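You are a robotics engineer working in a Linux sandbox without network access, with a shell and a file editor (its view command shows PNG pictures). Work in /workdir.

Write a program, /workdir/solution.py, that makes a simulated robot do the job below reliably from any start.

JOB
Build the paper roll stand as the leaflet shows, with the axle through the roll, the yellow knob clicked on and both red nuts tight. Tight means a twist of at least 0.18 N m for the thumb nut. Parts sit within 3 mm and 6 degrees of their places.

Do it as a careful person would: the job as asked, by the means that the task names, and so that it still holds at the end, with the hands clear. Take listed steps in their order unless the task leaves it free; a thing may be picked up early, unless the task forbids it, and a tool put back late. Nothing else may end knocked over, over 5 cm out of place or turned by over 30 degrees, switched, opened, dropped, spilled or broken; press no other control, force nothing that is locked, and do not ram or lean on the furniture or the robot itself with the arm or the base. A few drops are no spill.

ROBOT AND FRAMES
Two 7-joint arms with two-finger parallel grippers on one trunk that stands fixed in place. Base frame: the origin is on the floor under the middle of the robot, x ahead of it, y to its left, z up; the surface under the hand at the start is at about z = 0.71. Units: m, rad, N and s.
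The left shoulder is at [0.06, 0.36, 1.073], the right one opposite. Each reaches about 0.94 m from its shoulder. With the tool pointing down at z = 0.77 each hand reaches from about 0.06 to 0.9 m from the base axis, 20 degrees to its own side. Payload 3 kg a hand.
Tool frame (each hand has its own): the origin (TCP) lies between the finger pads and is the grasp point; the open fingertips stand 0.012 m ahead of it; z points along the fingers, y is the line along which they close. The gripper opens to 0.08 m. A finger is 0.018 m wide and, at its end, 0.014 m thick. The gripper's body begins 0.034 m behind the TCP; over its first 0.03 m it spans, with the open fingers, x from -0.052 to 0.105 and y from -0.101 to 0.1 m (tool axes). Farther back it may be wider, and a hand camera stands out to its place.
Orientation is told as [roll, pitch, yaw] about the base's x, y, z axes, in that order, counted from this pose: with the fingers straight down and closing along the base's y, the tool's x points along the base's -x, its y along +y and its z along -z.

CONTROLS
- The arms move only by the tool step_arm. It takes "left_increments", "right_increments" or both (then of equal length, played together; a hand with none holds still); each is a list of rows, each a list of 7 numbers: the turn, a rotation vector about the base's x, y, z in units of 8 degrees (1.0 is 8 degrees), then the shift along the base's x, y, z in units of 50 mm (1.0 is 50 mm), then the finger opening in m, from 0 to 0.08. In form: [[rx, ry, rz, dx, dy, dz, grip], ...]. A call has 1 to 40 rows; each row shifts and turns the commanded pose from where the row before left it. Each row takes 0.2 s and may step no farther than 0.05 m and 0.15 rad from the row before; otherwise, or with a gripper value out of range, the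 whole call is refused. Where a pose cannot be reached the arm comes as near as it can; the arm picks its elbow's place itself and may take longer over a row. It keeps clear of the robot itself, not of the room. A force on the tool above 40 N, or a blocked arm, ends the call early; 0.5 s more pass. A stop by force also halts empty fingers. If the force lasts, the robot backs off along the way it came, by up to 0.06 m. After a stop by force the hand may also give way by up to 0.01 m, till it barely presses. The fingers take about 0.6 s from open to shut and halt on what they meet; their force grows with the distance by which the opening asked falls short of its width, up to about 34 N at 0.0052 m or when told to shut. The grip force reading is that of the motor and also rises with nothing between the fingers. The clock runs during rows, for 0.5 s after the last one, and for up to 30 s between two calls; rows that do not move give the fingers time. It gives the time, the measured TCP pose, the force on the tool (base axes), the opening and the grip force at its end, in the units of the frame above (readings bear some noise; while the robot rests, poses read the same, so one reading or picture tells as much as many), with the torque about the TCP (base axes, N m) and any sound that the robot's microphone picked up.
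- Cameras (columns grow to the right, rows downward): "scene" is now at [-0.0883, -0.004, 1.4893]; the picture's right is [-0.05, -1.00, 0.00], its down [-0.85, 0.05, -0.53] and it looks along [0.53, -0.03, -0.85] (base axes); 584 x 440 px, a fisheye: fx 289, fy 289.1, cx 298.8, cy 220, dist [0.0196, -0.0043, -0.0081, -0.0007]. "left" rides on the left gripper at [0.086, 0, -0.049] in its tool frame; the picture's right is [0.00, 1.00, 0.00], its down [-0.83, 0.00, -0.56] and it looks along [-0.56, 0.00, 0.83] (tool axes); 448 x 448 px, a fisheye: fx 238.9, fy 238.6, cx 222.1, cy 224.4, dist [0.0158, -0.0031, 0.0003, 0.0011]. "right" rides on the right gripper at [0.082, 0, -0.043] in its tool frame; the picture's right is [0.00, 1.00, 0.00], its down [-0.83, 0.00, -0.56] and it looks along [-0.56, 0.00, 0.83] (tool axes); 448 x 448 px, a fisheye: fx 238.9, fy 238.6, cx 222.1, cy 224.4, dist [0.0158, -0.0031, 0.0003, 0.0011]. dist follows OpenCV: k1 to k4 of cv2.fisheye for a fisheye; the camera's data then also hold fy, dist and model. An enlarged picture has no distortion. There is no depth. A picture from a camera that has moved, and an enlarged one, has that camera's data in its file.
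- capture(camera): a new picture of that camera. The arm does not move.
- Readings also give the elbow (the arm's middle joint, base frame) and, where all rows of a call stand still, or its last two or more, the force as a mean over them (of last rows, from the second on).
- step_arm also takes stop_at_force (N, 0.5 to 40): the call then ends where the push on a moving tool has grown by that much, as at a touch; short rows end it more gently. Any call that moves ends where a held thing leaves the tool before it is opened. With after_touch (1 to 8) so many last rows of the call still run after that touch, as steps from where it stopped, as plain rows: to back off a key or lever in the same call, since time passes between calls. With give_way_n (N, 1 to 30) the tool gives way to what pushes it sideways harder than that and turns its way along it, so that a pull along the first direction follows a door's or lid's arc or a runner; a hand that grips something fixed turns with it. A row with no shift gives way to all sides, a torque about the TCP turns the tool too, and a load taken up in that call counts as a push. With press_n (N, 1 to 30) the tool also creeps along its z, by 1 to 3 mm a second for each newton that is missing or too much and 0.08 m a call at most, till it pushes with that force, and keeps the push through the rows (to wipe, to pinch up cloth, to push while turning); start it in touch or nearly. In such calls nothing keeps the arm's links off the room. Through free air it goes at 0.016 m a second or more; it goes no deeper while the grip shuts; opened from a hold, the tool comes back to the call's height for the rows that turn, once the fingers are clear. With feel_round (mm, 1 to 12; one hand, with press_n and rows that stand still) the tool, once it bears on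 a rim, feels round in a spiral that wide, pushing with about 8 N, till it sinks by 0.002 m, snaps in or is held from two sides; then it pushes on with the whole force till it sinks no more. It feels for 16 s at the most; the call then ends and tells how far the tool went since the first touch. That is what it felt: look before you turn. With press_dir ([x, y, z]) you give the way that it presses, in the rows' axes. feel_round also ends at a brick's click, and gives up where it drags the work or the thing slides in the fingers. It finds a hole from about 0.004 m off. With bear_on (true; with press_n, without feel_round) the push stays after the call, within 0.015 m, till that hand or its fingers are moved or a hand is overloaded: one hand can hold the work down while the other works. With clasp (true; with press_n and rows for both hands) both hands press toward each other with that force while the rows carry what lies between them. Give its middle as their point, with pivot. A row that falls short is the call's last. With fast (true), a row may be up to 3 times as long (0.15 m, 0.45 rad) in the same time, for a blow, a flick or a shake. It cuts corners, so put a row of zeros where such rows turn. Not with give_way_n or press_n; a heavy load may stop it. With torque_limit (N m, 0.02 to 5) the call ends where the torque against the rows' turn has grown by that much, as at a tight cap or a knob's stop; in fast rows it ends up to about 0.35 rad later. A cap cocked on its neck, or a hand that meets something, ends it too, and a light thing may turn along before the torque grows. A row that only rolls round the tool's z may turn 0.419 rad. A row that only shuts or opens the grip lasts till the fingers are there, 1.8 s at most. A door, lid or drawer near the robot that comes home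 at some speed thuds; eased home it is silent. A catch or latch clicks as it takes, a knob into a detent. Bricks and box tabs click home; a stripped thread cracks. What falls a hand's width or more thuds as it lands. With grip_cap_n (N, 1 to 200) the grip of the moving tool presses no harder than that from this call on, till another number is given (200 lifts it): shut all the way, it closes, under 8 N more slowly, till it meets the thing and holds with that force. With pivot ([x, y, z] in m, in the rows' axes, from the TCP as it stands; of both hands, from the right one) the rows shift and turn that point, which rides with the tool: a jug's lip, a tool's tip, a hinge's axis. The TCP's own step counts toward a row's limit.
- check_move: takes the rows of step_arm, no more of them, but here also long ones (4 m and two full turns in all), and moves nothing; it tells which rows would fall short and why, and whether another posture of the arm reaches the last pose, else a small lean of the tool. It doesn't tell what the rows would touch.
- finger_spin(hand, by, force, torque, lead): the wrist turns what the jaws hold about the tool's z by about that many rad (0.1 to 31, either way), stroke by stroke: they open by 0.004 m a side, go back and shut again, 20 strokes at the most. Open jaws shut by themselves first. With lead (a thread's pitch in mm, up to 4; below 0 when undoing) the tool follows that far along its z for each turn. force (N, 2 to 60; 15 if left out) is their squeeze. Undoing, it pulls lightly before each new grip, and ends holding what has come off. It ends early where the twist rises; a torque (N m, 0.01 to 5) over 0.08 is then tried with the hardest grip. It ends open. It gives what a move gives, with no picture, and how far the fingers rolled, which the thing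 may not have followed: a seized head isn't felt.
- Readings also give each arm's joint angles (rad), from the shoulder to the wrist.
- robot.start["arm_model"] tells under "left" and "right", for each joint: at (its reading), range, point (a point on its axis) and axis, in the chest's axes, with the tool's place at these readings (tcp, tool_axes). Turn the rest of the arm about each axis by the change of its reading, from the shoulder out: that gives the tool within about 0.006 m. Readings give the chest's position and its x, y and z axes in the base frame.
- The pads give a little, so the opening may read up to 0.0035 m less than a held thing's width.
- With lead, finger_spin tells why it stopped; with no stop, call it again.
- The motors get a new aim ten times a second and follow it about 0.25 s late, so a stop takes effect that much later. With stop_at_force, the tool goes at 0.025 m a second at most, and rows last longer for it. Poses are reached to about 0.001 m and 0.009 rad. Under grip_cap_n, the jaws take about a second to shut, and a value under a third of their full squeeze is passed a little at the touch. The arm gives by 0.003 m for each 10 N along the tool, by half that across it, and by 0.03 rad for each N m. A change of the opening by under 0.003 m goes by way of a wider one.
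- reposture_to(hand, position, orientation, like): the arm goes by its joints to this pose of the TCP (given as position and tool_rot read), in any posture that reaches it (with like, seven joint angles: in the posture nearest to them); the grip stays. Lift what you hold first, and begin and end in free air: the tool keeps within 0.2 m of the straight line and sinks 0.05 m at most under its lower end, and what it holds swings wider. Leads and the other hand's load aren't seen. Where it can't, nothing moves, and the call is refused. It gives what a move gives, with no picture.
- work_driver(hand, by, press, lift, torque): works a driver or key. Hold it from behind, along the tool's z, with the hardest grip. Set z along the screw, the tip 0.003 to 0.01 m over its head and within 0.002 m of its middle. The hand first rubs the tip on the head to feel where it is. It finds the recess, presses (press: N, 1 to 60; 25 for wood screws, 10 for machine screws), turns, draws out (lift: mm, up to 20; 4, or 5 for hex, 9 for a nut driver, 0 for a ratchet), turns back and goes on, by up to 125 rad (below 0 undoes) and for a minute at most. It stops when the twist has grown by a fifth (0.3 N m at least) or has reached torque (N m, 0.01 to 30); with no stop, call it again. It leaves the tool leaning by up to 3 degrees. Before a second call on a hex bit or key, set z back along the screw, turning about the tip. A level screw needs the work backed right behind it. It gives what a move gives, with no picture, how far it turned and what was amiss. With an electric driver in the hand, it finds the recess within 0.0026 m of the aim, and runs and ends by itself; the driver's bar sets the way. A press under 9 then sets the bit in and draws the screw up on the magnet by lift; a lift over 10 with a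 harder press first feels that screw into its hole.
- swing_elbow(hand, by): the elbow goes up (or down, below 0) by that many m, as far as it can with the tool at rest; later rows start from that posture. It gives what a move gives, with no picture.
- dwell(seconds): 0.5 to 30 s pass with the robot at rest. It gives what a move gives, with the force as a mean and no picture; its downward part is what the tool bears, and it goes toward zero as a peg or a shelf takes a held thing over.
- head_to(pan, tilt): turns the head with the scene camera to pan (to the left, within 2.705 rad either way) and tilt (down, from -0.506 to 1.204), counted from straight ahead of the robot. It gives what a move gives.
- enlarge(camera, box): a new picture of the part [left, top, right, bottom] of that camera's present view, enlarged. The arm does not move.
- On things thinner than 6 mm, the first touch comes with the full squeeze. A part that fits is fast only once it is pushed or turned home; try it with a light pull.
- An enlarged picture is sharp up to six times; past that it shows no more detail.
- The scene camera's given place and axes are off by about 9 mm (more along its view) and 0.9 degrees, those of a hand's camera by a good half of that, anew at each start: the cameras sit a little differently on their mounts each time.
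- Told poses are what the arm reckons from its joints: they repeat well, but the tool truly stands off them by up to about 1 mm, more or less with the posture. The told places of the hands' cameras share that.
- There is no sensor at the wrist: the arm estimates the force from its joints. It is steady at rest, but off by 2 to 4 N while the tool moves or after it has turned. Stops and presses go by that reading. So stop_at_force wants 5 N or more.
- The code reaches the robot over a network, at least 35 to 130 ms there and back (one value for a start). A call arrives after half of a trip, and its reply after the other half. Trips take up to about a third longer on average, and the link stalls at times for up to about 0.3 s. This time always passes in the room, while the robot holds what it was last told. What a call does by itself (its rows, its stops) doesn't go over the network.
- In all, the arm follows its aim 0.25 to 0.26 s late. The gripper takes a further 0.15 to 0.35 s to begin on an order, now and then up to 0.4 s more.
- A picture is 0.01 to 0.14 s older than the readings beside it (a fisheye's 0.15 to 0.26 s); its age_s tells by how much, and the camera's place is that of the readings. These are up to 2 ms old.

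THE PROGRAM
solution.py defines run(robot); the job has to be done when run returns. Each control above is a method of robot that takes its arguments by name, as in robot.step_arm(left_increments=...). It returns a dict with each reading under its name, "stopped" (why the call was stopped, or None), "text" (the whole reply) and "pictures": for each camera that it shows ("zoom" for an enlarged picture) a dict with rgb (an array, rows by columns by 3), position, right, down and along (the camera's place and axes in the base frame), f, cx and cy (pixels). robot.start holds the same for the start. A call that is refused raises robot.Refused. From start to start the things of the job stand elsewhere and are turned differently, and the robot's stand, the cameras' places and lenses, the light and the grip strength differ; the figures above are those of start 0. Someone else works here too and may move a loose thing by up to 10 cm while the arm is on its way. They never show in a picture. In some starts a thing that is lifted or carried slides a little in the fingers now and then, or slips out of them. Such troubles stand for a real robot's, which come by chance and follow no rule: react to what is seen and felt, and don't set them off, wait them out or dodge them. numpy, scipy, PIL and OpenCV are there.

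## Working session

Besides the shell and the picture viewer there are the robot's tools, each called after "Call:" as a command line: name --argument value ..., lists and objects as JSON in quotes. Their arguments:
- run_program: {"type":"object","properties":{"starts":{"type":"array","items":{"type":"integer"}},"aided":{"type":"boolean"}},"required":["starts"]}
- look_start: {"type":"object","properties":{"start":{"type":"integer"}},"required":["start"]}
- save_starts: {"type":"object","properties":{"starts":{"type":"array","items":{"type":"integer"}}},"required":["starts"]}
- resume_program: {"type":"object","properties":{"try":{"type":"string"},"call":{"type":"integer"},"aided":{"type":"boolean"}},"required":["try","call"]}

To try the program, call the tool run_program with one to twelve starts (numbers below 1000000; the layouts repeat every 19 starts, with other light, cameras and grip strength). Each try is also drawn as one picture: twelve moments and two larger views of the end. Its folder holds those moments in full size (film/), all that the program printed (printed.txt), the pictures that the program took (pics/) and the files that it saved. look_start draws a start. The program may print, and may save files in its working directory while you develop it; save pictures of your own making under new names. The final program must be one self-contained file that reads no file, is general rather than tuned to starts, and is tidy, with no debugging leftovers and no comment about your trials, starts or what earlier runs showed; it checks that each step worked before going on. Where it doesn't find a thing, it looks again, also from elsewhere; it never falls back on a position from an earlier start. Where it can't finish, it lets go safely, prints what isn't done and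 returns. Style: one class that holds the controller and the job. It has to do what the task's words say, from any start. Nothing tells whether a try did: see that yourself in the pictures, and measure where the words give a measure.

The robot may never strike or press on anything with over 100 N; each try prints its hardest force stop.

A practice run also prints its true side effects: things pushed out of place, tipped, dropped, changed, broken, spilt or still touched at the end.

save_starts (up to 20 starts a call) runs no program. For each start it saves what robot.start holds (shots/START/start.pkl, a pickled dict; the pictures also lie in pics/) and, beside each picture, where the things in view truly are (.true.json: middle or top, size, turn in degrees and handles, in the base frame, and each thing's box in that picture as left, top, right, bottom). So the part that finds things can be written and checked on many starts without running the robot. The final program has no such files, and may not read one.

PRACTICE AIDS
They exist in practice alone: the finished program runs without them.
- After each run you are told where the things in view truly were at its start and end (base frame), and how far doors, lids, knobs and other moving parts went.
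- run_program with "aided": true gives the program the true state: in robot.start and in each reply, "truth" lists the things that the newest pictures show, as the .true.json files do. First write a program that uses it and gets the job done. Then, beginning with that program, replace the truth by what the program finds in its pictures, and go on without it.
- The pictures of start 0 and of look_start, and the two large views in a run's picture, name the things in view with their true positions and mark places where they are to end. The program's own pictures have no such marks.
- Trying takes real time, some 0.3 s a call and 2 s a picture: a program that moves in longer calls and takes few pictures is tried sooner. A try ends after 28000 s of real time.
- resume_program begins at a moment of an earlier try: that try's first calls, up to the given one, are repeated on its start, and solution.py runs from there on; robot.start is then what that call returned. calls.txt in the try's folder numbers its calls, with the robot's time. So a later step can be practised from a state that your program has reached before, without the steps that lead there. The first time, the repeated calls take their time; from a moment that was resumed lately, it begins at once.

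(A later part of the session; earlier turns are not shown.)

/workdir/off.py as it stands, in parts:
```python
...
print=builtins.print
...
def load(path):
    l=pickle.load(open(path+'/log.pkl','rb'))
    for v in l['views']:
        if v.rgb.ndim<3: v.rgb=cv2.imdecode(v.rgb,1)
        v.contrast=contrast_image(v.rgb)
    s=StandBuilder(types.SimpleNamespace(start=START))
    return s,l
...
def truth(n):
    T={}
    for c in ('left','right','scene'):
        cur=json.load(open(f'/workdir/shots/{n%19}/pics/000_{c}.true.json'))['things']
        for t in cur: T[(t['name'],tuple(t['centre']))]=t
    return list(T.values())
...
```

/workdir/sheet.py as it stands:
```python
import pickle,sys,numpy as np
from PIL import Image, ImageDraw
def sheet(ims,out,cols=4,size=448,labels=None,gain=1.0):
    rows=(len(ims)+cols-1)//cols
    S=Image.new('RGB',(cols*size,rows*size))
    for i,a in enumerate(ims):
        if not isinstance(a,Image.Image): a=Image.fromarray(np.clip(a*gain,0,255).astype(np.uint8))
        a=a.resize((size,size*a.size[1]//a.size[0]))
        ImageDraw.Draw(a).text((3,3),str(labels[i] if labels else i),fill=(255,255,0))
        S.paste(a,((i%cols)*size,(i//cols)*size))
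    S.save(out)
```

```bash
cd /workdir && cat src/40_job.py src/90_run.py t.py
```

```text
    # ------------------------------------------------------------ the job

    def survey(self):
        self.where.clear()
        for hand in HANDS:
            self.park(hand)
        self.search("right", "board")
        self.park("right")
        self.calibrate()
        self.search("right", *FORKS, "small tray", *SMALL)
        self.park("right")
        self.search("left", "ledge", "bar", "axle", "roll", "large tray")
        self.park("left")
        for name in ("ledge", "bar", "roll"):
            self.point_right(name)
        self.home = dict(self.where)

    def hand_over(self, name):
        """The right hand offers a side piece so that the left can grip it from its forked end."""
        face_down = self.in_hand["right"][2, 2] > 0
        offer = at(0.45, -0.04, TABLE + 0.16) @ turn("z", 90) @ turn("y", -45) @ turn("x", 180 * face_down)
        grasp = FORK_GRASPS[int(face_down)]
        self.go("right", self.bring("right", offer))
        self.set_grip("left", 0.074)
        self.go("left", self.where[name] @ grasp @ at(z=-0.06))
        self.measure({"left": self.corners(name)}, {name: LOOSE})
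        self.move("left", self.where[name] @ grasp @ at(z=-0.035), speed=0.1)
        self.measure({"left": self.corners(name)}, {name: LOOSE / 2})
        if not self.creep("left", self.where[name] @ grasp):
            raise RuntimeError("the left hand bumped into the side piece")
        self.close_on("left", name)
        self.let_go("right", 0.08)
        self.park("right")

    def mount_fork(self, name):
        if self.held["left"] != name:
            self.fetch("right", name, at(0.016, 0, 0.0085) @ down())
            self.hand_over(name)
        taken = [seat[0, 3] for seat in self.riders("board").values()]
        slots = [at(x, SLOT_Y * MM) for x in (-SLOT_X * MM, SLOT_X * MM) if x not in taken]
        slots.sort(key=lambda slot: apart(self.where["board"] @ slot, at(*SHOULDER["left"], TABLE))[0])
        seats = [slot @ turn("z", yaw) @ turn("y", -90) for slot in slots for yaw in (0, 180)]
        poses = [self.bring("left", self.where["board"] @ seat @ at(0.019)) for seat in seats]
        order = sorted(range(len(seats)), key=lambda i: (i // 2, self.heading("left", poses[i])[2]))
        seat = seats[order[self.choose("left", [poses[i] for i in order], ["board"])]]

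        def target(gap=0.019):
            return self.where["board"] @ seat @ at(gap)

        self.go("left", self.bring("left", target(0.04)))
        self.measure({"left": self.corners("board")}, {name: HELD * 1.5, "board": BOARD})
        self.move("left", self.bring("left", target()), speed=0.05)
        self.line_up("left", target, {name: HELD, "board": BOARD / 2}, {"left": self.corners(name)}, [[-0.015, 0, 0]])
        self.press("left", 10, 2.4)
        if self.on_board(name)[2, 3] > 0.012:
            self.press("left", 12, feel_round=4)
        self.press("left", 12, 1)
        if self.on_board(name)[2, 3] > 0.003:
            raise RuntimeError(f"the {name} does not go down into its slot")
        self.let_go("left", 0.04)
        self.confirm(name, seat, {"left": self.corners(name)})

    def plan_slide(self):
        """A way for the board to lie crosswise between the trays, studs toward the robot, and what is in it."""
        board, footprint = self.where["board"], [box(-150, 150, -75, 75, -99, 99)]
        walls = np.vstack([self.corners(name) for name in ("large tray", "small tray", "ledge")])[::3]
        small = np.array([self.where[name][:3, 3] for name in SMALL])
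        depth = self.where["large tray"][0, 3]
        middle = (self.corners("large tray")[:, 1].min() + self.corners("small tray")[:, 1].max()) / 2
        plans = []
        for x, y, yaw, early in product(depth + np.arange(-0.09, 0.02, 0.015), middle + np.arange(-0.05, 0.051, 0.01),
                                        (-90, -80, -100), (1.0, 3.0)):
            shift, angle = np.array([x, y, board[2, 3]]) - board[:3, 3], wrap(yaw - yaw_of(board))
            way = [at(*shift * min(t * early, 1)) @ board @ turn("z", angle * max(1 - (1 - t) * (1 + early) / 2, 0))
                   for t in np.linspace(0, 1, 25)]
            gaps = np.array([distance(footprint, carry(inv(pose), np.vstack([small, walls]))) for pose in way[2::2]])
            hindering = [name for name, gap in zip(SMALL, gaps.min(0)) if gap < 0.03]
            cost = (-10 * min(gaps[:, len(SMALL):].min(), 0.02) + 0.02 * len(hindering) + 0.001 * abs(yaw + 90)
                    + 0.3 * abs(x - depth + 0.02) + 0.1 * abs(y - middle) + 2 * self.strain(way[-1]))
            plans.append((cost, way, hindering))
        return min(plans, key=lambda plan: plan[0])[1:]

    @staticmethod
    def strain(board):
        """By how much a board lies too far off for the second side piece, or too near for the nuts."""
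        def reach(hand, x, y):
            return np.linalg.norm(carry(board, [x * MM, y * MM, 0])[:2] - SHOULDER[hand])

        return max(reach("left", SLOT_X, SLOT_Y) - 0.74,
                   *(NEAR - reach(hand, -SIDE[hand] * STUD_X, STUD_Y) for hand in HANDS), 0)

    def put_aside(self, name):
        """Moves a nut or the knob out of the way."""
        self.fetch("right", name, at(z=0.016) @ down())
        self.put_down("right")
        self.measure({"right": self.around(name)}, {name: RESTING})

    def turn_board(self):
        """Slides the board round by its mounted side piece, so that both hands can work on the axle's ends."""
        if self.held["right"]:
            self.put_aside(self.held["right"])
        for _ in range(4):
            if abs(wrap(yaw_of(self.where["board"]) + 90)) < 18 and self.strain(self.where["board"]) < 0.025:
                return
            way, hindering = self.plan_slide()
            for name in hindering:
                self.put_aside(name)
            self.park("right")
            name, seat = next(iter(self.riders("board").items()))
            lengths = []
            for grasp in FORK_GRASPS:
                yaws = np.array([self.heading("left", pose @ seat @ grasp)[::2] for pose in way])
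                free = (yaws[:, 1] < WRIST) & (np.abs(np.diff(yaws[:, 0], prepend=yaws[0, 0])) < 90)
                lengths.append(np.cumprod(free).sum())
            self.grasp("left", name, FORK_GRASPS[np.argmax(lengths)], LOOSE / 2)
            self.doubted.add("board")
            grip = inv(way[0]) @ at(z=0.0005) @ self.aim["left"]
            route = self.route("left", [pose @ grip for pose in way[:max(lengths)]], 0.012)
            try:
                arrived = self.play({"left": route + route[-1:] * 2}, stop_at_force=16)
            finally:
                self.where["board"] = self.where[name] @ inv(seat)
            self.let_go("left", 0.09)
            self.measure({"left": self.corners("board")}, {"board": BOARD * 2}, 0.012)
            if not arrived:
                raise RuntimeError("the board caught on something")
        raise RuntimeError("the board does not come round")

    def point_right(self, name):
        """Counts a part whose ends are alike as pointing the way the board does."""
        if self.where[name][1, 0] > 0:
            self.where[name] = self.where[name] @ turn("z", 180)

    def axle_pose(self, tip, rise=0.0):
        """The axle in line with the roll, its tip at that place along it."""
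        return level(self.where["roll"]) @ at(tip - AXLE, 0, rise)

    def watch_axle(self):
        self.watch("right", carry(self.where["roll"], [-0.15, 0, 0.02]), [65, 75, 55, 90], 0.44, 60)

    def aim_axle(self):
        """Brings the axle's tip before the roll. The left hand sights along it, the right watches from the side."""
        def both():
            return np.vstack([self.corners("axle"), self.around("roll", -0.05, size=0.04)])

        self.point_right("roll")
        self.go("left", self.bring("left", self.axle_pose(-0.125, 0.05)))
        self.watch_axle()
        self.measure({"left": None, "right": both()}, {"axle": HELD, "roll": LYING / 3}, 0.01)
        self.move("left", *(self.bring("left", self.axle_pose(tip)) for tip in (-0.125, -0.115)), speed=0.05)
        self.line_up("left", lambda: self.axle_pose(-0.115), {"axle": HELD, "roll": doubt(0.5, 1, 1, 0.2, 0.2, 0.2)},
                     {"left": self.around("axle", 0.15, size=0.03), "right": both()}, [[AXLE, 0, 0]], 0.001)

    def push_axle(self):
        """Pushes the axle through the roll in stages, making sure that the roll stays where it is."""
        for tip in (-0.09, -0.05, 0.12):
            if tip > carry(inv(self.where["roll"]) @ self.where["axle"], [AXLE, 0, 0])[0]:
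                through = self.creep("left", self.bring("left", self.axle_pose(tip)), 0.04)
                before = self.where["roll"]
                self.measure({"right": self.corners("roll")}, {"roll": doubt(4, 1, 1, 0.2, 0.2, 0.2)})
                if not through or apart(before, self.where["roll"])[0] > 0.006:
                    raise RuntimeError("the axle does not go through the roll")
                self.note_axle()
        self.creep("left", self.bring("left", self.axle_pose(AXLE - AXLE_X, -0.003)))
        self.let_go("left", 0.08)
        self.measure({"left": self.corners("axle")}, {"axle": LOOSE / 2, "roll": LYING / 2})
        self.where["roll"] = level(self.where["roll"])
        self.note_axle()

    def thread_roll(self):
        """Puts the axle through the roll as that lies on its tray, till it stands out alike at both ends."""
        if not self.held["left"]:
            self.watch("left", self.where["roll"][:3, 3], [-90, -60, 0], 0.24, 30)
            self.measure({"left": self.corners("roll")}, {"roll": LYING / 2})
            if not self.riders("roll"):
                self.point_right("roll")
            off, angle = apart(self.where["roll"], self.home["roll"])
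            if off > 0.04 or angle > 12:
                self.lay_right("left", "roll")
        by_head = at(-0.0115, 0, 0.002) @ down(0, -12)
        if not self.riders("roll"):
            self.fetch("left", "axle", by_head)
            self.aim_axle()
            self.push_axle()
        elif abs(self.riders("roll")["axle"][0, 3] + AXLE_X) > 0.003:
            self.grasp("left", "axle", by_head, LYING / 2)
            self.watch_axle()
            self.push_axle()
        self.park("right")

    def mount_roll(self):
        if self.held["left"] != "roll":
            self.thread_roll()
            self.fetch("left", "roll", ROLL_GRASP)
        depth = self.riders("roll")["axle"][0, 3]

        def target(height=0.129):
            """The roll over the stand, with equal room to the side piece for its end and for the axle's head."""
            return self.where["board"] @ at(np.clip(-(depth + 0.125) / 2, -0.002, 0.002), SLOT_Y * MM, height)

        self.go("left", self.bring("left", target(0.145)))
        self.watch("right", carry(self.where["board"], [0.06, 0.035, 0.07]), [45, 60, 30, 75], 0.3, 52)
        cameras = {"left": None, "right": np.vstack([self.corners(name) for name in ("axle", *FORKS)])}
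        self.measure(cameras, {"roll": HELD, "board": BOARD})
        self.line_up("left", target, {"roll": HELD, "board": BOARD / 2}, cameras, ENDS, 0.001)
        self.measure({"right": cameras["right"]}, {"axle": doubt(5, 2, 2, 0.1, 0.2, 0.2)}, 0.012)
        if abs((inv(self.where["roll"]) @ self.where["axle"])[0, 3] - depth) > 0.007:
            self.doubted |= {"roll", "axle"}
            raise RuntimeError("the axle has slid in the roll")
        if not self.creep("left", self.bring("left", target(AXLE_Z - 0.002))):
            raise RuntimeError("the axle does not go down into the side pieces")
        self.let_go("left", 0.07)
        along = self.on_board("roll")[0, 3]
        self.confirm("roll", at(along, SLOT_Y * MM, ROLL_Z), cameras)
        self.mounted["axle"] = "board", at(along + depth, SLOT_Y * MM, AXLE_Z)
        self.follow(self.where)
        self.park("right")

    def slide(self, hand, x, **options):
        """Moves what the hand holds along the board to that place; tells whether it got there untouched."""
        along = x - self.on_board(self.held[hand])[0, 3]
        return self.creep(hand, at(*self.where["board"][:3, 0] * along) @ self.aim[hand], **options)

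    def mount_knob(self):
        """The left hand holds the axle by its head while the right pushes the knob on."""
        self.fetch("right", "knob", at(z=0.017) @ down(0, -15))

        def target(gap=0.018):
            return self.where["axle"] @ at(AXLE + gap) @ turn("y", 90)

        self.go("right", self.bring("right", at(z=0.04) @ target(0.03)))
        self.move("right", self.bring("right", target()), speed=0.1)
        facing = yaw_of(self.where["board"]) + 90
        self.watch("left", target()[:3, 3], [facing, facing - 15, facing - 30, facing - 45], 0.27, 55)
        tip = self.around("axle", AXLE + 0.012, size=0.035)
        self.measure({"right": None, "left": tip}, {"knob": HELD, "board": BOARD})
        self.line_up("right", target, {"knob": HELD / 2, "axle": ALONG}, {"right": tip, "left": tip},
                     [[0, 0, 0]], 0.0007)
        self.grasp("left", "axle", at(-0.0165) @ down(0, -30), ALONG)
        self.slide("left", -AXLE_X + 0.001, speed=0.01)
        for beyond in (0.002, 0.005, 0.008, None):
            free = beyond and self.slide("right", AXLE_X - beyond, speed=0.012, force=15)
            if self.reading.get("heard") and self.on_board("knob")[0, 3] < AXLE_X + 0.005:
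                break
            if not free:
                raise RuntimeError("the knob does not click on")
        self.mounted["axle"] = "board", at(-AXLE_X, SLOT_Y * MM, AXLE_Z)
        self.mounted["knob"] = "board", at(AXLE_X, SLOT_Y * MM, AXLE_Z) @ turn("y", 90)
        self.let_go("right", 0.04)
        self.slide("left", -AXLE_X, speed=0.01)
        self.let_go("left", 0.04)
        self.follow(self.where)
        self.park("right")

    def centre_roll(self):
        """Slides the roll along its axle to the middle of the stand."""
        for _ in range(3):
            self.watch("left", self.where["roll"][:3, 3], [0, -15, -30], 0.26, 40)
            self.measure({"left": self.corners("axle")}, {"roll": ALONG, "board": BOARD / 2})
            self.mounted["roll"] = "board", at(self.on_board("roll")[0, 3], SLOT_Y * MM, ROLL_Z)
            if abs(self.on_board("roll")[0, 3]) < 0.0017:
                return
            self.grasp("left", "roll", ROLL_GRASP, ALONG / 2)
            self.creep("left", at(z=0.002) @ self.aim["left"])
            self.slide("left", 0, speed=0.01)
            self.let_go("left", 0.07)
        raise RuntimeError("the roll does not stay in the middle")

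    def mount_ledge(self):
        if not self.held["left"]:
            self.point_right("ledge")
            self.fetch("left", "ledge", at(-0.025, 0, 0.014) @ down())
        forks = sorted(FORKS, key=lambda name: self.mounted[name][1][0, 3])

        def target(height=PRONG_Z + 0.005):
            """The ledge with its windows over the prongs, however the side pieces lean."""
            left, right = (carry(self.where[name], [PRONG_Z, 0, 0]) for name in forks)
            yaw = np.degrees(np.arctan2(*(right - left)[1::-1]))
            return at(*((left + right) / 2 + [0, 0, height - PRONG_Z])) @ turn("z", yaw)

        self.go("left", self.bring("left", target(PRONG_Z + 0.028)))
        self.watch("right", carry(self.where["board"], [0.1, 0.035, 0.08]), [45, 60, 30, 75], 0.27, 52)
        self.measure({"left": None, "right": None}, {"ledge": HELD * 1.5, "board": BOARD})
        self.move("left", self.bring("left", target()), speed=0.05)
        leaning = doubt(0.3, 0.5, 0.5, 0.3, 0.7, 0.3)
        self.line_up("left", target, {"ledge": HELD, "fork1": leaning, "fork2": leaning},
                     {"left": None, "right": self.around(forks[1], 0.07, size=0.05)}, ENDS, 0.0008)
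        self.creep("left", at(z=LEDGE_Z - PRONG_Z - 0.006) @ self.aim["left"], 0.01, 6)
        if self.on_board("ledge")[2, 3] > LEDGE_Z + 0.004:
            raise RuntimeError("the ledge does not go down over the prongs")
        self.let_go("left", 0.07)
        self.confirm("ledge", at(0, SLOT_Y * MM, LEDGE_Z), dict.fromkeys(HANDS))

    def mount_bar(self):
        """Held by its end, clear of the stand, the bar goes over the far stud first and then over the near one."""
        far, near = [[STUD_X * MM, 0, 0]], [[-STUD_X * MM, 0, 0]]
        if not self.held["left"]:
            self.point_right("bar")
            self.fetch("left", "bar", at(-0.133, 0, 0.016) @ down(180, 50))
            self.deepen("left", 0.0055)
            self.move("left", at(z=0.04) @ self.aim["left"], speed=0.1)
        self.measure({"left": None}, {"bar": HELD})
        if abs(self.in_hand["left"][2, 0] - np.sin(np.radians(50))) > 0.06:
            self.doubted.add("bar")
            raise RuntimeError("the bar has tipped in the fingers")

        def target(height, tilt=1.5):
            return self.where["board"] @ at(STUD_X * MM, STUD_Y * MM, height) @ turn("y", tilt) @ at(-STUD_X * MM)

        self.go("left", self.bring("left", target(STUD_Z + 0.05)))
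        self.watch("right", carry(target(STUD_Z), far[0]), [45, 60, 30, 75], 0.2, 40)
        self.measure({"left": None, "right": None}, {"bar": HELD, "board": BOARD}, 0.01)
        self.move("left", self.bring("left", target(STUD_Z + 0.012)), speed=0.05)
        cameras = {"left": None, "right": self.around("bar", 0.12, size=0.035)}
        spreads = {"bar": HELD / 2, "board": BOARD / 2}
        self.line_up("left", lambda: target(STUD_Z + 0.008), spreads, cameras, far)
        self.creep("left", at(z=-0.012) @ self.aim["left"], 0.01, 6)
        self.line_up("left", lambda: target(STUD_Z - 0.004), spreads, cameras, near, 0.0007)
        self.creep("left", at(z=-0.008) @ self.aim["left"], 0.01, 6)
        self.creep("left", self.bring("left", target(0.001, 1.3)), 0.01, 6)
        if carry(self.on_board("bar"), near)[0, 2] > 0.014:
            raise RuntimeError("the bar does not go down over the studs")
        self.let_go("left", 0.05, 0.01)
        self.confirm("bar", at(0, STUD_Y * MM), dict.fromkeys(HANDS), doubt(1, 1, 1, 0.1, 0.5, 0.3))

    def at_stud(self, side, height, yaw):
        """A pose on the axis of the left or right stud, turned from facing the stand."""
        return self.where["board"] @ at(-SIDE[side] * STUD_X * MM, STUD_Y * MM, height) @ turn("z", 90 + yaw)

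    def off_stud(self, name, side):
        return np.linalg.norm((self.where[name] - self.at_stud(side, 0, 0))[:2, 3])

    def start_nut(self, name, side):
        """Sets a nut on a stud and gives it a first turn.

        One camera judges badly how far off the nut is; if that comes to rest on top of the stud, the touch tells."""
        def target(gap=0.012):
            return self.at_stud(side, STUD_Z + gap, STROKES[side][0])

        def height():
            return self.on_board(name)[2, 3] - STUD_Z

        def screw_on():
            self.press("right", 5, 1.2)
            self.press("right", 4, 0.6, [self.bring("right", self.where[name] @ turn("z", -angle))
                                         for angle in range(10, 51, 10)])
            return height() < -0.003

        self.fetch("right", name, at(z=0.016) @ down())
        self.go("right", self.bring("right", target(0.032)))
        self.measure({"right": None}, {"board": BOARD})
        self.move("right", self.bring("right", target()), speed=0.05)
        self.line_up("right", target, {name: HELD / 2, "board": BOARD / 2},
                     {"right": self.around(name, z=-0.015, size=0.045)}, [[0, 0, 0]], 0.0004)
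        self.creep("right", at(z=-0.009) @ self.aim["right"])
        if not screw_on():
            sight = self.in_hand["right"][:3, 3] - (self.mount["right"] @ self.correction["right"])[:3, 3]
            self.in_hand["right"] = at(*sight * height() / sight[2]) @ self.in_hand["right"]
            self.move("right", at(z=0.005) @ self.aim["right"], speed=0.03)
            self.move("right", self.bring("right", target(0.003)), speed=0.1, settle=3)
            if not screw_on():
                self.press("right", 6, 1, feel_round=3)
        if not -0.009 < height() < -0.003 or self.off_stud(name, side) > 0.0045:
            raise RuntimeError(f"the {name} does not go over its stud")
        self.let_go("right", 0, 0.008)

    def mount_on_stud(self, name, side):
        """Counts a nut as sitting on the axis of its stud; returns its height there."""
        height = self.on_board(name)[2, 3]
        self.where[name] = self.at_stud(side, height, 0)
        self.mounted[name] = "board", self.on_board(name)
        return height

    def nut_grasp(self, name, hand, share=0.0):
        """The tool pose on a mounted nut, at that share of a stroke."""
        height = 0.012 + max(self.on_board(name)[2, 3], 0.014) - 0.0006 * share
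        return self.at_stud(hand, height, np.interp(share, (0, 1), STROKES[hand])) @ down()

    def spin(self, name, hand, strokes):
        """Winds a nut on, with a grip so light that the fingers slip once it is seated."""
        self.move(hand, self.nut_grasp(name, hand), settle=1)
        poses = [self.aim[hand] @ turn("z", 24 * k) for k in range(4)]
        stroke = [0.0, *poses[1:], poses[3], 0.036, *poses[2::-1], poses[0]]
        if not self.play({hand: stroke * strokes}, grip_cap_n=10):
            raise RuntimeError(f"the {name} cannot be turned")

    def wrench(self, name, hand):
        """Turns a nut in small steps with the hardest grip until it resists; returns the twist that it took."""
        self.move(hand, self.nut_grasp(name, hand), settle=1)
        self.set_grip(hand, 0.0)
        openings, twists = [], [0.0, 0.0]
        for _ in range(12):
            if not self.play({hand: [self.aim[hand] @ turn("z", 6)] * 2}) or self.opening(hand) < 0.022:
                raise RuntimeError(f"the {name} cannot be turned")
            openings.append(self.opening(hand))
            twists.append(self.reading[hand + "_wrist_torque"][2])
            forced_open = openings[-1] - min(openings) > 0.0007 and twists[-1] > 0.3
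            if forced_open or np.mean(twists[-3:]) > 0.42:
                break
        self.set_grip(hand, 0.036)
        return twists[-1] - self.reading[hand + "_wrist_torque"][2]

    def tighten(self, name, hand):
        """Runs a nut down to the bar and turns it on until it takes well over the twist that is asked for."""
        self.mount_on_stud(name, hand)
        self.park(OTHER[hand])
        self.set_grip(hand, 0.04)
        if apart(self.aim[hand], self.nut_grasp(name, hand))[0] > 0.02:
            self.go(hand, at(z=0.025) @ self.nut_grasp(name, hand))
            self.measure({hand: None}, {"board": BOARD})
            self.creep(hand, self.nut_grasp(name, hand))
        for _ in range(10):
            self.measure({hand: self.around(name, size=0.04)},
                         {name: doubt(0.2, 0.2, 2, 0.1, 0.1, 0.1), "board": BOARD / 2})
            height = self.mount_on_stud(name, hand)
            self.spin(name, hand, 8 if height > 0.0125 else 4)
            if height < 0.013 and self.wrench(name, hand) > 0.26:
                self.move(hand, at(z=0.04) @ self.aim[hand])
                return
        raise RuntimeError(f"the {name} does not get tight")

    def mount_nut(self, name, side):
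        if self.held["right"] or self.off_stud(name, side) > 0.006:
            self.start_nut(name, side)
        self.tighten(name, side)

    def attempt(self, step, *arguments):
        """Does a step, recovering and trying again if it goes wrong; tells whether it worked."""
        for trial in range(7):
            try:
                if trial:
                    self.recover()
                step(*arguments)
                return True
            except (RuntimeError, self.robot.Refused) as trouble:
                print(f"Trouble: {trouble}.")
        return False

    def clear_hands(self):
        for hand in HANDS:
            if self.held[hand]:
                self.put_down(hand)
            self.park(hand)

    def build(self):
        steps = [("finding the parts", self.survey),
                 ("the first side piece", self.mount_fork, "fork1"),
                 ("turning the board", self.turn_board),
                 ("the second side piece", self.mount_fork, "fork2"),
                 ("the roll on its axle", self.mount_roll),
                 ("the knob", self.mount_knob),
                 ("centring the roll", self.centre_roll),
                 ("the ledge", self.mount_ledge),
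                 ("the bar", self.mount_bar),
                 ("the right nut", self.mount_nut, "nut1", "right"),
                 ("the left nut", self.mount_nut, "nut2", "left")]
        while steps and self.attempt(*steps[0][1:]):
            steps.pop(0)
        self.attempt(self.clear_hands)
        print("Not done: " + ", ".join(step[0] for step in steps) + "." if steps else "The stand is built.")


def run(robot):
    StandBuilder(robot).build()
def main(s):
    s.build()
```

```bash
cd /workdir && cat kin.py | head -70; cat t_kin.py; tail -20 runs/033_start3/log.txt | cut -c1-600; cat dev.py | head -120
```

```text
import numpy as np,pickle,json
exec(open('lib0.py').read())
st=pickle.load(open('shots/0/start.pkl','rb')); AM=st['arm_model']; CH=np.array([0,0,1.073])
def rod(a,t):
    K=np.array([[0,-a[2],a[1]],[a[2],0,-a[0]],[-a[1],a[0],0]]); return np.eye(3)+np.sin(t)*K+(1-np.cos(t))*K@K
def fk(h,q):
    m=AM[h]; R=np.eye(3); t=CH.copy(); ax=[];pt=[]
    for a,p,d in zip(np.array(m['axis']),np.array(m['point']),q-np.array(m['at'])):
        a=a/np.linalg.norm(a); ax.append(R@a); pt.append(R@p+t); Q=rod(a,d); t=t+R@(p-Q@p); R=R@Q
    return R@m['tcp']+t,R@np.array(m['tool_axes']).T,np.array(ax),np.array(pt)
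def ik(h,p,R,q,it=60):
    lo,hi=np.array(AM[h]['range']).T; lo=lo+.05; hi=hi-.05; q=np.array(q,float); mid=(lo+hi)/2; mid[1]=0; mid[3]=2
    for i in range(it):
        P,Q,ax,pt=fk(h,q); e=np.r_[p-P,.3*cv2.Rodrigues(R@Q.T)[0].ravel()]
        J=np.vstack([np.cross(ax,P-pt).T,.3*ax.T]); Ji=J.T@np.linalg.inv(J@J.T+1e-4*np.eye(6))
        u=(q-mid)/(hi-lo)*2
        dq=Ji@e+(np.eye(7)-Ji@J)@(-.1*u**3-.05*q*[0,0,1,0,0,0,0])*(i<it-15); q=np.clip(q+dq*min(1,.4/abs(dq).max()),lo,hi)
    return q,np.linalg.norm(e),pt
def best(h,p,R):
    out=[]
    for q7 in (-2.5,-.8,1):
        for q5 in (-1,0,1):
            q,e,pt=ik(h,np.array(p),R,[0,0,0,2,q5,1,q7])
            if e<1e-3:
                lo,hi=np.array(AM[h]['range']).T; out.append((np.min(np.minimum(q-lo,hi-q)),q,pt))
    return max(out,key=lambda o:o[0]) if out else None
def lean(az,phi):
    "tool points down and toward azimuth az, leaning phi, camera on that side (top)"
    return Rz((az+180)*D)@Ry(phi*D)@R0
np.set_printoptions(precision=2,suppress=True,linewidth=150)
def main(s):
    s.attempt(s.survey)
    def q(tag,h='right'): log('  Q',tag,s.tool(h)[:3,3]*1000,np.array(s.reading[h+'_joint angles']))
    way,_=s.plan_slide(); B=way[-1]; log('board',show(B))
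    def one(name):
        s.park('right'); s.examine('right',name,[s.where[name]]); q('examined'); s.park('right')
        s.fetch('right',name,at(z=0.017)@down(0,-15) if name=='knob' else at(z=0.016)@down()); q('fetched')
        back=s.aim['right']
        if name=='knob': t=B@at(AXLE_X+0.03,SLOT_Y*MM,AXLE_Z+0.04)@turn('y',90)
        else:
            side='right' if name=='nut1' else 'left'
            t=B@at(-SIDE[side]*STUD_X*MM,STUD_Y*MM,STUD_Z+0.032)@turn('z',90+STROKES[side][0])
        s.go('right',s.bring('right',t)); q('there')
        s.put_down('right'); s.doubted.clear(); q('down')
    for name in SMALL:
        if name=='knob' and abs(s.where[name][1,3]+.38)+abs(s.where[name][0,3]-.32)<.01: continue
        log('==',name,show(s.where[name]))
        try: one(name)
        except Exception as e:
            print('FAIL',name,e,[f.name for f in traceback.extract_tb(e.__traceback__)[1:]]); q('fail')
            s.attempt(s.clear_hands)
    s.park('right')
 #103 t=193 reposture_to {'hand': 'right'} r [ 356.6 -563.7 1060.1] F[ 1.5 -0.7 -2.2] T[ 0.04  0.18 -0.04] o43.0[-0.59 -0.4  -0.01  2.48 -0.    1.33  0.  ] 
 meas 7-7 #108 nut1 0.81 [-0.1 -0.2  0.3] [-0. -0.  0.]
 meas 8-8 #110 nut1 0.82 [-0.2  0.   0.2] [ 0. -0. -0.]
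 #112 t=207 step_arm {'stop_at_force': 9} r [ 276.7 -119.8  726.5] F[ 0.1  0.1 -0.1] T[-0.02 -0.09  0.05] o38.0 
  Q fetched [ 276.7 -119.8  726.4] [ 0.84  0.46 -0.22  2.74 -1.06 -0.11  1.7 ]
  Q there [272.2 -43.2 799.8] [ 0.17  0.26  0.66  2.72 -0.67  0.26  0.67]
 #119 t=219 step_arm {'stop_at_force': 6} r [ 376.5 -170.8  730.2] F[-0.4 -0.8  1.4] T[-0.1  -0.06  0.03] o26.7 
  Q down [ 376.6 -170.5  779.6] [ 0.07  0.28  0.33  2.75 -0.61  0.16  0.99]
== nut2 [ 360.  -297.3  714.4] [-0.  0.  0.]
 examine nut2 views 18 True [ 360.  -295.8  717.4] [-0.2  0.6  0. ] 0.87
 fit 9 #132 v[18, 19] nut2 0.87 [ 0. -0.  0.] [ 0. -0.  0.] [0.87, 0.87]
  Q examined [ 347.5 -328.1  800.5] [-1.27  0.25  1.38  3.02  0.79 -0.01 -2.  ]
 #135 t=246 reposture_to {'hand': 'right'} r [ 357.5 -563.3 1059.7] F[-0.2  0.6 -1. ] T[-0.12 -0.1   0.17] o42.8[-0.6  -0.4   0.    2.48 -0.    1.33  0.01] 
 meas 10-10 #140 nut2 0.86 [ 0.5 -0.   1.5] [-0. -0.  0.]
 meas 11-11 #142 nut2 0.88 [-0.   0.4  0.3] [-0. -0.  0.]
 #144 t=258 step_arm {'stop_at_force': 9} r [ 360.1 -295.4  736.4] F[-0.2  0.4  1.5] T[-0.13  0.06 -0.06] o37.7 
  Q fetched [ 360.1 -295.4  736.4] [ 0.28  0.4  -0.2   2.88 -0.56 -0.15  1.95]
  Q there [315.9 203.  805.7] [ 0.67  0.69  0.49  1.92 -0.51  0.67  1.35]
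 #153 t=276 step_arm {'stop_at_force': 6} r [ 390.  -269.6  736.5] F[ 0.6 -0.6 -0.6] T[-0.03  0.08 -0.03] o25.0 stopped in row 13 (right hand): the force on the tool changed by as much as was asked; the commanded pose now lies on the row's line, as far along as the tool got
  Q down [ 390.1 -269.   786.5] [-0.21  0.21  0.33  2.84 -0.58  0.13  0.69]

# ---- development hooks
import pickle, time, traceback, base64, zlib, sys, builtins
np.set_printoptions(precision=2, suppress=True, linewidth=170)
LOG=[]
def log(*a): LOG.append(' '.join(map(str,a)))
def print(*a): log('>>>',*a); builtins.print(*a)
def show(T): return f'{np.round(T[:3,3]*1000,1)} {np.round(Rotation.from_matrix(T[:3,:3]).as_euler("xyz",degrees=True),1)}'
def overlay(view, evidence):
    im=np.clip(view.rgb*min(2.0,150/np.percentile(view.rgb,75)),0,255).astype(np.uint8).copy()
    for e in evidence:
        if e.view is view:
            for u,t in zip(e.pixels,e.trust): cv2.circle(im,(int(u[0]*16),int(u[1]*16)),14,(0,255,0) if t>.5 else (255,0,255),-1,cv2.LINE_AA,4)
    return im
STATE=None
class Spy:
    def __init__(s,r): s.r=r; s.start=r.start; s.Refused=r.Refused; s.n=0; s.felt=[]
    def __getattr__(s,k):
        f=getattr(s.r,k)
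        def g(**a):
            s.n+=1
            r=f(**a); s.felt.append({x:y for x,y in r.items() if x.endswith(('opening','torque'))})
            opts={x:y for x,y in a.items() if 'increments' not in x and y!=200 and x not in('position','orientation','like')}
            if k=='check_move' and 'fall short' in r['text']: log(f' #{s.n} check:',r['text'][:10],r['text'][r['text'].find('('):][:150].replace('\n',' '))
            if k not in('capture','enlarge','check_move') and (opts or r.get('stopped') or r.get('heard') or 'out of reach' in r['text']):
                hs=[h for h in HANDS if h+'_increments' in a or a.get('hand')==h]
                extra=[l for l in r['text'].split('\n') if not l.startswith(('left_','right_','time_s','chest','head pan','truth','left joints','right joints'))]
                log(f' #{s.n} t={r["time_s"]:.0f} {k} {opts}',*[f'{h[0]} {np.array(r[h+"_position"])*1000} F{np.array(r[h+"_contact_force"]).round(1)} T{np.array(r[h+"_wrist_torque"])} o{r[h+"_opening"]*1000:.1f}'+(str(np.array(r[h+'_joint angles'])) if k=='reposture_to' else '') for h in hs],' '.join(extra)[:400])
            return r
        return g
class Dev(StandBuilder):
    views=[]; n=0; quiet=False; fits=[]; skip=0
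    def __init__(self,robot):
        robot=Spy(robot); self.stepno=0
        if STATE:
            self.__dict__.update(pickle.loads(zlib.decompress(base64.b64decode(STATE)))); robot.n=self.calls
            self.robot=robot; Dev.skip=self.stepno; self.stepno=0
        else: super().__init__(robot)
    def mark(self,label):
        d={k:v for k,v in self.__dict__.items() if k not in('robot','evidence')}; d['calls']=self.robot.n
        d['lens']={h:{k:v for k,v in l.items() if k!='rgb'} for h,l in self.lens.items()}
        d['reading']={k:v for k,v in self.reading.items() if k not in('pictures','text','arm_model')}
        pickle.dump(d,open(f'mark_{label}.pkl','wb')); log(f'== {label} call {self.robot.n} t={self.reading["time_s"]:.0f}')
    def attempt(self,step,*a):
        if self.stepno<Dev.skip: self.stepno+=1; return True
        def traced(*a):
            try: step(*a)
            except Exception as e: log('!!',[f'{f.name}:{f.lineno}' for f in traceback.extract_tb(e.__traceback__)[1:]]); raise
        log('== begin',step.__name__,a)
        r=super().attempt(traced,*a); self.stepno+=1
        if r: self.mark(f'{self.stepno}')
        return r
    def recover(self):
        Dev.troubles=getattr(Dev,'troubles',0)+1; self.mark(f'T{Dev.troubles}'); log('recover',self.held,self.doubted); super().recover(); log('recovered',self.held)
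    def look(self,*a,**k):
        v=super().look(*a,**k); v.index=len(self.views); self.views.append(v); return v
    def spot(self,view,name,*a,**k):
        self.quiet=True; self.tried=[]; r=super().spot(view,name,*a,**k); self.quiet=False
        log(' spot',name,'view',view.index,show(self.where[name]) if r else None,' '.join(sorted(self.tried)[::-1][:8])); return r
    tried=[]
    def confirm(self,name,seat,*a):
        try: super().confirm(name,seat,*a)
        finally: log('  seat',name,show(inv(seat)@self.on_board(name)))
    def line_up(self,hand,target,spreads,cameras,marks,*a):
        super().line_up(hand,target,spreads,cameras,marks,*a); log('  lined',((carry(target(),marks)-carry(self.where[self.held[hand]],marks))*1000).ravel())
    def wrench(self,name,hand):
        self.robot.felt=[]; r=super().wrench(name,hand); f=[(x[hand+'_opening']*1000,x[hand+'_wrist_torque'][2]) for x in self.robot.felt[2:]]
        log('  wrench',f'{self.on_board(name)[2,3]*1000:.1f}',*np.array(f).T,round(r,2)); return r
    def examine(self,hand,name,guesses):
        self.quiet=True; self.tried=[]; first=len(self.views)
        try: r=super().examine(hand,name,guesses)
        finally: self.quiet=False
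        log(' examine',name,'views',first,r,show(self.where[name]),' '.join(t[:4] for t in self.tried[1::2]))
        self.fit(self.views[-2:],{name:LOOSE/100},0.003); return r
    def measure(self,cameras,spreads,*a):
        before=dict(self.where); self.quiet=True; first=len(self.fits); got=[]
        self.got=got
        try: super().measure(cameras,spreads,*a)
        finally:
            self.quiet=False; self.got=None
            log(f' meas {first+1}-{len(self.fits)} #{self.robot.n}',' | '.join(f'{n} '+'/'.join(f'{g[n]:.2f}' for g in got if n in g)+f' {show(inv(before[n])@self.where[n])}' for n in spreads))
    got=None
    def fit(self,views,spreads,*a,**k):
        before=dict(self.where); corr=dict(self.correction); self.evidence=[]
        r=super().fit(views,spreads,*a,**k)
        if self.quiet and self.got is None and self.evidence: self.tried.append(f'{list(r.values())[0]:.2f}*{np.mean([*self.evidence[0].filled,0]):.1f}')
        if self.got is not None or not self.quiet:
            Dev.n+=1
            if self.got is not None: self.got.append(r)
            else: log(f' fit {Dev.n} #{self.robot.n} v{[v.index for v in views]}',' | '.join(f'{n} {r[n]:.2f} {show(inv(before[n])@self.where[n])}' for n in r),[round(float(self.agreement([e for e in self.evidence if e.view is v])),2) for v in views])
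            cv2.imwrite(f'fit{Dev.n:03d}.jpg',np.hstack([overlay(v,self.evidence) for v in views])[:,:,::-1])
            self.fits.append(dict(views=[v.index for v in views],spreads=spreads,a=a,k=k,where=before,corr=corr,mounted=dict(self.mounted),held=dict(self.held),reading={k:v for k,v in self.reading.items() if k.endswith(('position','rot','opening'))}))
        return r
    def dump(self):
        open('log.txt','w').write('\n'.join(LOG)+'\n')
        for v in self.views:
            v.contrast=None; v.lens={k:x for k,x in v.lens.items() if k!='rgb'}; v.rgb=cv2.imencode('.jpg',v.rgb,[1,97,cv2.IMWRITE_JPEG_SAMPLING_FACTOR,cv2.IMWRITE_JPEG_SAMPLING_FACTOR_444])[1]
        pickle.dump(dict(views=self.views,fits=self.fits,where=self.where,corr=self.correction,mount=self.mount),open('log.pkl','wb'))
def run(robot):
    s=Dev(robot)
    try: main(s)
    except Exception: print(traceback.format_exc(limit=-3))
    s.dump()
```

```bash
cd /workdir && grep -n "Q \|check\|FAIL\|board\|^==" runs/033_start3/log.txt | cut -c1-260 | head -50; for n in 4 8 9 13 18; do echo -- $n; grep "^board\|Q there" runs/033_start$n/log.txt | head -2; done
```

```text
1:== begin survey ()
2: spot board view 0 None 0.45*0.7 0.45*0.5 0.43*0.6 0.41*0.6 0.40*0.6 0.39*0.6
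3: spot board view 1 [414.7 110.3 727. ] [-0.1 -0.6 75.3] 0.84*1.0 0.80*1.0 0.41*0.7 0.41*0.7 0.41*0.5 0.36*0.5
5: fit 1 #46 v[2, 3, 4, 5, 6, 7] board 0.88 [-4.5  3.  -0. ] [-0. -0.  0.] [0.89, 0.87, 0.88, 0.88, 0.86, 0.87]
6: fit 2 #46 v[2, 3, 4, 5, 6, 7] board 0.82 [ 4.4 -3.  -0. ] [ 0.  0. -0.] [0.83, 0.81, 0.82, 0.84, 0.8, 0.83]
18:== 1 call 56 t=107
19:board [345.3  71.1 730. ] [   0.    0. -100.]
20:== knob [ 253.  -191.9  709.9] [0.1 0.  0. ]
23:  Q examined [ 240.  -222.5  799.3] [ 0.77  0.03  0.1   2.97  2.22  0.12 -2.66]
27:  Q fetched [ 254.7 -191.2  727.3] [-0.83 -0.86  2.34  2.81  2.31  0.45 -0.67]
28: #78 check: right hand (row 18: joint 4, 5, 7 at its end (1 is at the shoulder); short by 0.001 m and 0.105 rad; another posture of the arm reaches the last pose)
30: #82 check: right hand (row 23: the arm would meet the robot's body; short by 0.006 m and 0.07 rad; another posture of the arm reaches the last pose)
31:>>> FAIL knob the right hand has no way to get there ['one', 'go']
32:  Q fail [ 356.8 -563.1 1059.8] [-0.6  -0.4  -0.    2.48  0.    1.33  0.  ]
33:== begin clear_hands ()
36:== 2 call 91 t=172
37:== nut1 [ 276.6 -120.1  709.8] [0. 0. 0.]
40:  Q examined [ 263.8 -151.1  796.1] [ 1.11  0.27 -0.64  3.03 -0.92 -0.43  0.09]
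41: #100 check: right hand (row 8: joint 6, 7 at its end (1 is at the shoulder); short by 0.018 m and 0.052 rad; another posture of the arm reaches the last pose)
42: #101 check: right hand (row 7: joint 6, 7 at its end (1 is at the shoulder); short by 0.008 m and 0.0 rad; another posture of the arm reaches the last pose)
47:  Q fetched [ 276.7 -119.8  726.4] [ 0.84  0.46 -0.22  2.74 -1.06 -0.11  1.7 ]
48:  Q there [272.2 -43.2 799.8] [ 0.17  0.26  0.66  2.72 -0.67  0.26  0.67]
50:  Q down [ 376.6 -170.5  779.6] [ 0.07  0.28  0.33  2.75 -0.61  0.16  0.99]
51:== nut2 [ 360.  -297.3  714.4] [-0.  0.  0.]
54:  Q examined [ 347.5 -328.1  800.5] [-1.27  0.25  1.38  3.02  0.79 -0.01 -2.  ]
59:  Q fetched [ 360.1 -295.4  736.4] [ 0.28  0.4  -0.2   2.88 -0.56 -0.15  1.95]
60:  Q there [315.9 203.  805.7] [ 0.67  0.69  0.49  1.92 -0.51  0.67  1.35]
62:  Q down [ 390.1 -269.   786.5] [-0.21  0.21  0.33  2.84 -0.58  0.13  0.69]
-- 4
board [454.7  16.  730. ] [  0.   0. -90.]
  Q there [ 489.5 -155.1  815.2] [-0.25  0.56  0.31  2.36  1.48  1.15  0.27]
-- 8
board [503.5 -37.1 730. ] [ -0.  -0. -90.]
  Q there [ 538.2 -208.7  814.9] [-0.08  0.61  0.02  2.21  1.42  1.33  0.33]
-- 9
board [492.2 -40.4 730. ] [ -0.  -0. -90.]
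  Q there [ 526.9 -211.2  815.6] [-1.39  1.51  1.1   2.36 -0.2   0.53  1.29]
-- 13
board [454.2 -39.5 730. ] [ -0.  -0. -90.]
  Q there [ 489.2 -210.9  815.5] [-0.31  0.55  0.24  2.36  1.36  1.23  0.28]
-- 18
board [443.1 -40.2 730. ] [  0.  -0. -90.]
  Q there [ 390.5 -165.1  805.1] [ 0.13  0.18  0.34  2.75 -0.29  0.22 -0.22]
```

```bash
cd /workdir && cat off.py | head -60; python3 - <<'E'
import json,glob
for n in range(19):
    t=json.load(open(glob.glob(f'shots/{n}/pics/*scene.true.json')[0]))
    t=t if isinstance(t,list) else t.get('things',t)
    if n==0: print(t[:2] if isinstance(t,list) else list(t.items())[:2])
E
```

```text
"offline helpers: load source + logs"
import glob,pickle,json,sys,types
exec(''.join(open(f).read() for f in sorted(glob.glob('/workdir/src/[0-9]*.py')))+'\n'+open('/workdir/dev.py').read())
from sheet import sheet
print=builtins.print
START=pickle.load(open('/workdir/shots/0/start.pkl','rb'))
def load(path):
    l=pickle.load(open(path+'/log.pkl','rb'))
    for v in l['views']:
        if v.rgb.ndim<3: v.rgb=cv2.imdecode(v.rgb,1)
        v.contrast=contrast_image(v.rgb)
    s=StandBuilder(types.SimpleNamespace(start=START))
    return s,l
def refit(s,l,n,spreads=None):
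    f=l['fits'][n-1]; s.where=dict(f['where']); s.correction=dict(f['corr']); s.mounted=dict(f.get('mounted',{})); s.held=dict(f.get('held',s.held)); s.reading=f.get('reading',s.reading)
    return s.fit([l['views'][i] for i in f['views']],spreads or f['spreads'],*f['a'],**f['k'])
def truth(n):
    T={}
    for c in ('left','right','scene'):
        cur=json.load(open(f'/workdir/shots/{n%19}/pics/000_{c}.true.json'))['things']
        for t in cur: T[(t['name'],tuple(t['centre']))]=t
    return list(T.values())
def tune(name,make,p,cases,steps=(.6,.3,.15)):
    "coordinate descent on shape parameters; cases = [(run,[fit numbers])]"
    L=[(load('runs/'+r),ns) for r,ns in cases]
    def score(p):
        SHAPES[name].solids=make(**p); tot=0
        for (s,l),ns in L:
            for n in ns:
                refit(s,l,n)
                for e in s.evidence:
                    if e.name.startswith(name): tot+=(e.strength*np.exp(-.5*(e.places/np.maximum(1,.00025*e.scale)[:,None])**2)).max(1)@e.length/e.length.sum()
        return tot
    best=score(p); print(name,round(best,3),p)
    for st in steps:
        for k in p:
            for sg in (1,-1):
                moved=False
                while (sc:=score(q:={**p,k:round(p[k]+sg*st,2)}))>best: best,p,moved=sc,q,True
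                if moved: break
        print(name,round(best,3),p)
[{'name': 'roll stand board', 'centre': [0.476, -0.011, 0.731], 'size': [0.3, 0.15, 0.042], 'yaw': -7.0, 'tilt': 0, 'foot_top_z': [0.71, 0.752], 'box': [267, 164, 319, 243]}, {'name': 'forked side piece', 'centre': [0.452, -0.285, 0.72], 'size': [0.012, 0.054, 0.109], 'yaw': -62.0, 'tilt': 90, 'foot_top_z': [0.714, 0.726], 'box': [369, 188, 388, 217]}]
```

```bash
cd /workdir && cat o17.py | head -40; python3 - <<'E'
from off import *
for n in range(19):
    T=truth(n); d={}
    for t in T: d.setdefault(t['name'],t)
    print(n,' '.join(f"{k.split()[-1][:6]}({t['centre'][0]:.2f},{t['centre'][1]:.2f})" for k,t in d.items() if any(w in k for w in('tray','board','leaf','roll','table'))))
print([t['name'] for t in T])
E
```

```text
exec(open('off.py').read())
import kin
def ok(h,T):
    b=kin.best(h,T[:3,3],T[:3,:3]); return -1 if b is None else b[0]
for y in (-.08,.03,.12):
  for yaw in (-106,-90,-74):
    out=[]
    for x in (.36,.39,.42,.45):
        B=at(x,y,.73)@turn('z',yaw)
        bar=B@at(-.134,-.052,.01)@down(180,50)
        r=[ok('left',raised(bar,.875)),ok('left',bar)]
        for h,s,yw,z in (('right',1,55,.87),('right',1,-17,.76),('right',-1,17,.87),('left',-1,17,.87),('left',-1,-55,.76)):
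            r.append(ok(h,raised(B@at(s*.125,-.052,0)@turn('z',90+yw)@down(),z)))
        out.append(' '.join(f'{v:5.2f}' for v in r))
    print(y,yaw,' | '.join(out))
for h,s in (('left',1),('right',-1)):
    for q1 in (-.6,.6):
        p,R,_,pt=kin.fk(h,np.array([q1,-.41,0,2.48,0,1.33,0])); T=np.eye(4);T[:3,:3]=R;T[:3,3]=p; print(h,q1,show(T@down()))
0 board(0.48,-0.01) roll(0.43,0.35) tray(0.41,-0.32)
1 board(0.58,0.09) roll(0.53,0.49) tray(0.54,-0.20)
2 board(0.62,0.06) roll(0.61,0.42) tray(0.58,-0.28) tray(0.62,0.42)
3 board(0.41,0.11) roll(0.43,0.49) tray(0.43,0.49) leafle(0.74,0.49) tray(0.44,-0.21)
4 board(0.47,-0.01) roll(0.46,0.39)
5 board(0.50,-0.08) roll(0.48,0.28) leafle(0.79,0.32) tray(0.47,-0.37) tray(0.49,0.28)
6 board(0.51,0.03) roll(0.50,0.43)
7 board(0.47,0.05) roll(0.48,0.42) tray(0.49,-0.29)
8 board(0.50,-0.04) roll(0.51,0.33) tray(0.52,0.33)
9 board(0.52,0.01) roll(0.50,0.35) leafle(0.81,0.36) tray(0.51,0.35)
10 board(0.57,-0.03) roll(0.56,0.33) tray(0.56,0.33) leafle(0.86,0.36) tray(0.53,-0.34)
11 board(0.71,0.02) roll(0.67,0.33) tray(0.67,0.33) tray(0.69,-0.34) leafle(1.00,0.36)
12 board(0.57,0.02) roll(0.65,0.39) tray(0.62,-0.27) tray(0.66,0.39) leafle(0.96,0.41)
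13 board(0.46,-0.04) roll(0.46,0.32)
14 board(0.49,0.11) roll(0.47,0.46) tray(0.47,0.46) tray(0.47,-0.20) leafle(0.81,0.50)
15 board(0.62,0.04) roll(0.59,0.42) tray(0.55,-0.24) tray(0.59,0.41)
16 board(0.58,-0.01) roll(0.54,0.34) tray(0.54,-0.34)
17 board(0.61,-0.07) roll(0.60,0.34) tray(0.61,0.34) tray(0.56,-0.36)
18 board(0.41,-0.04) roll(0.46,0.34) tray(0.43,-0.34)
['roll stand board', 'forked side piece', 'forked side piece', 'wooden axle', 'drawing paper roll', 'pen ledge', 'paper clamp bar', 'thumb nut', 'thumb nut', 'axle knob', 'small black parts tray', 'pine green marker cap', 'salmon marker cap', 'emerald green marker cap', 'lilac marker cap', 'yellow marker cap']
```

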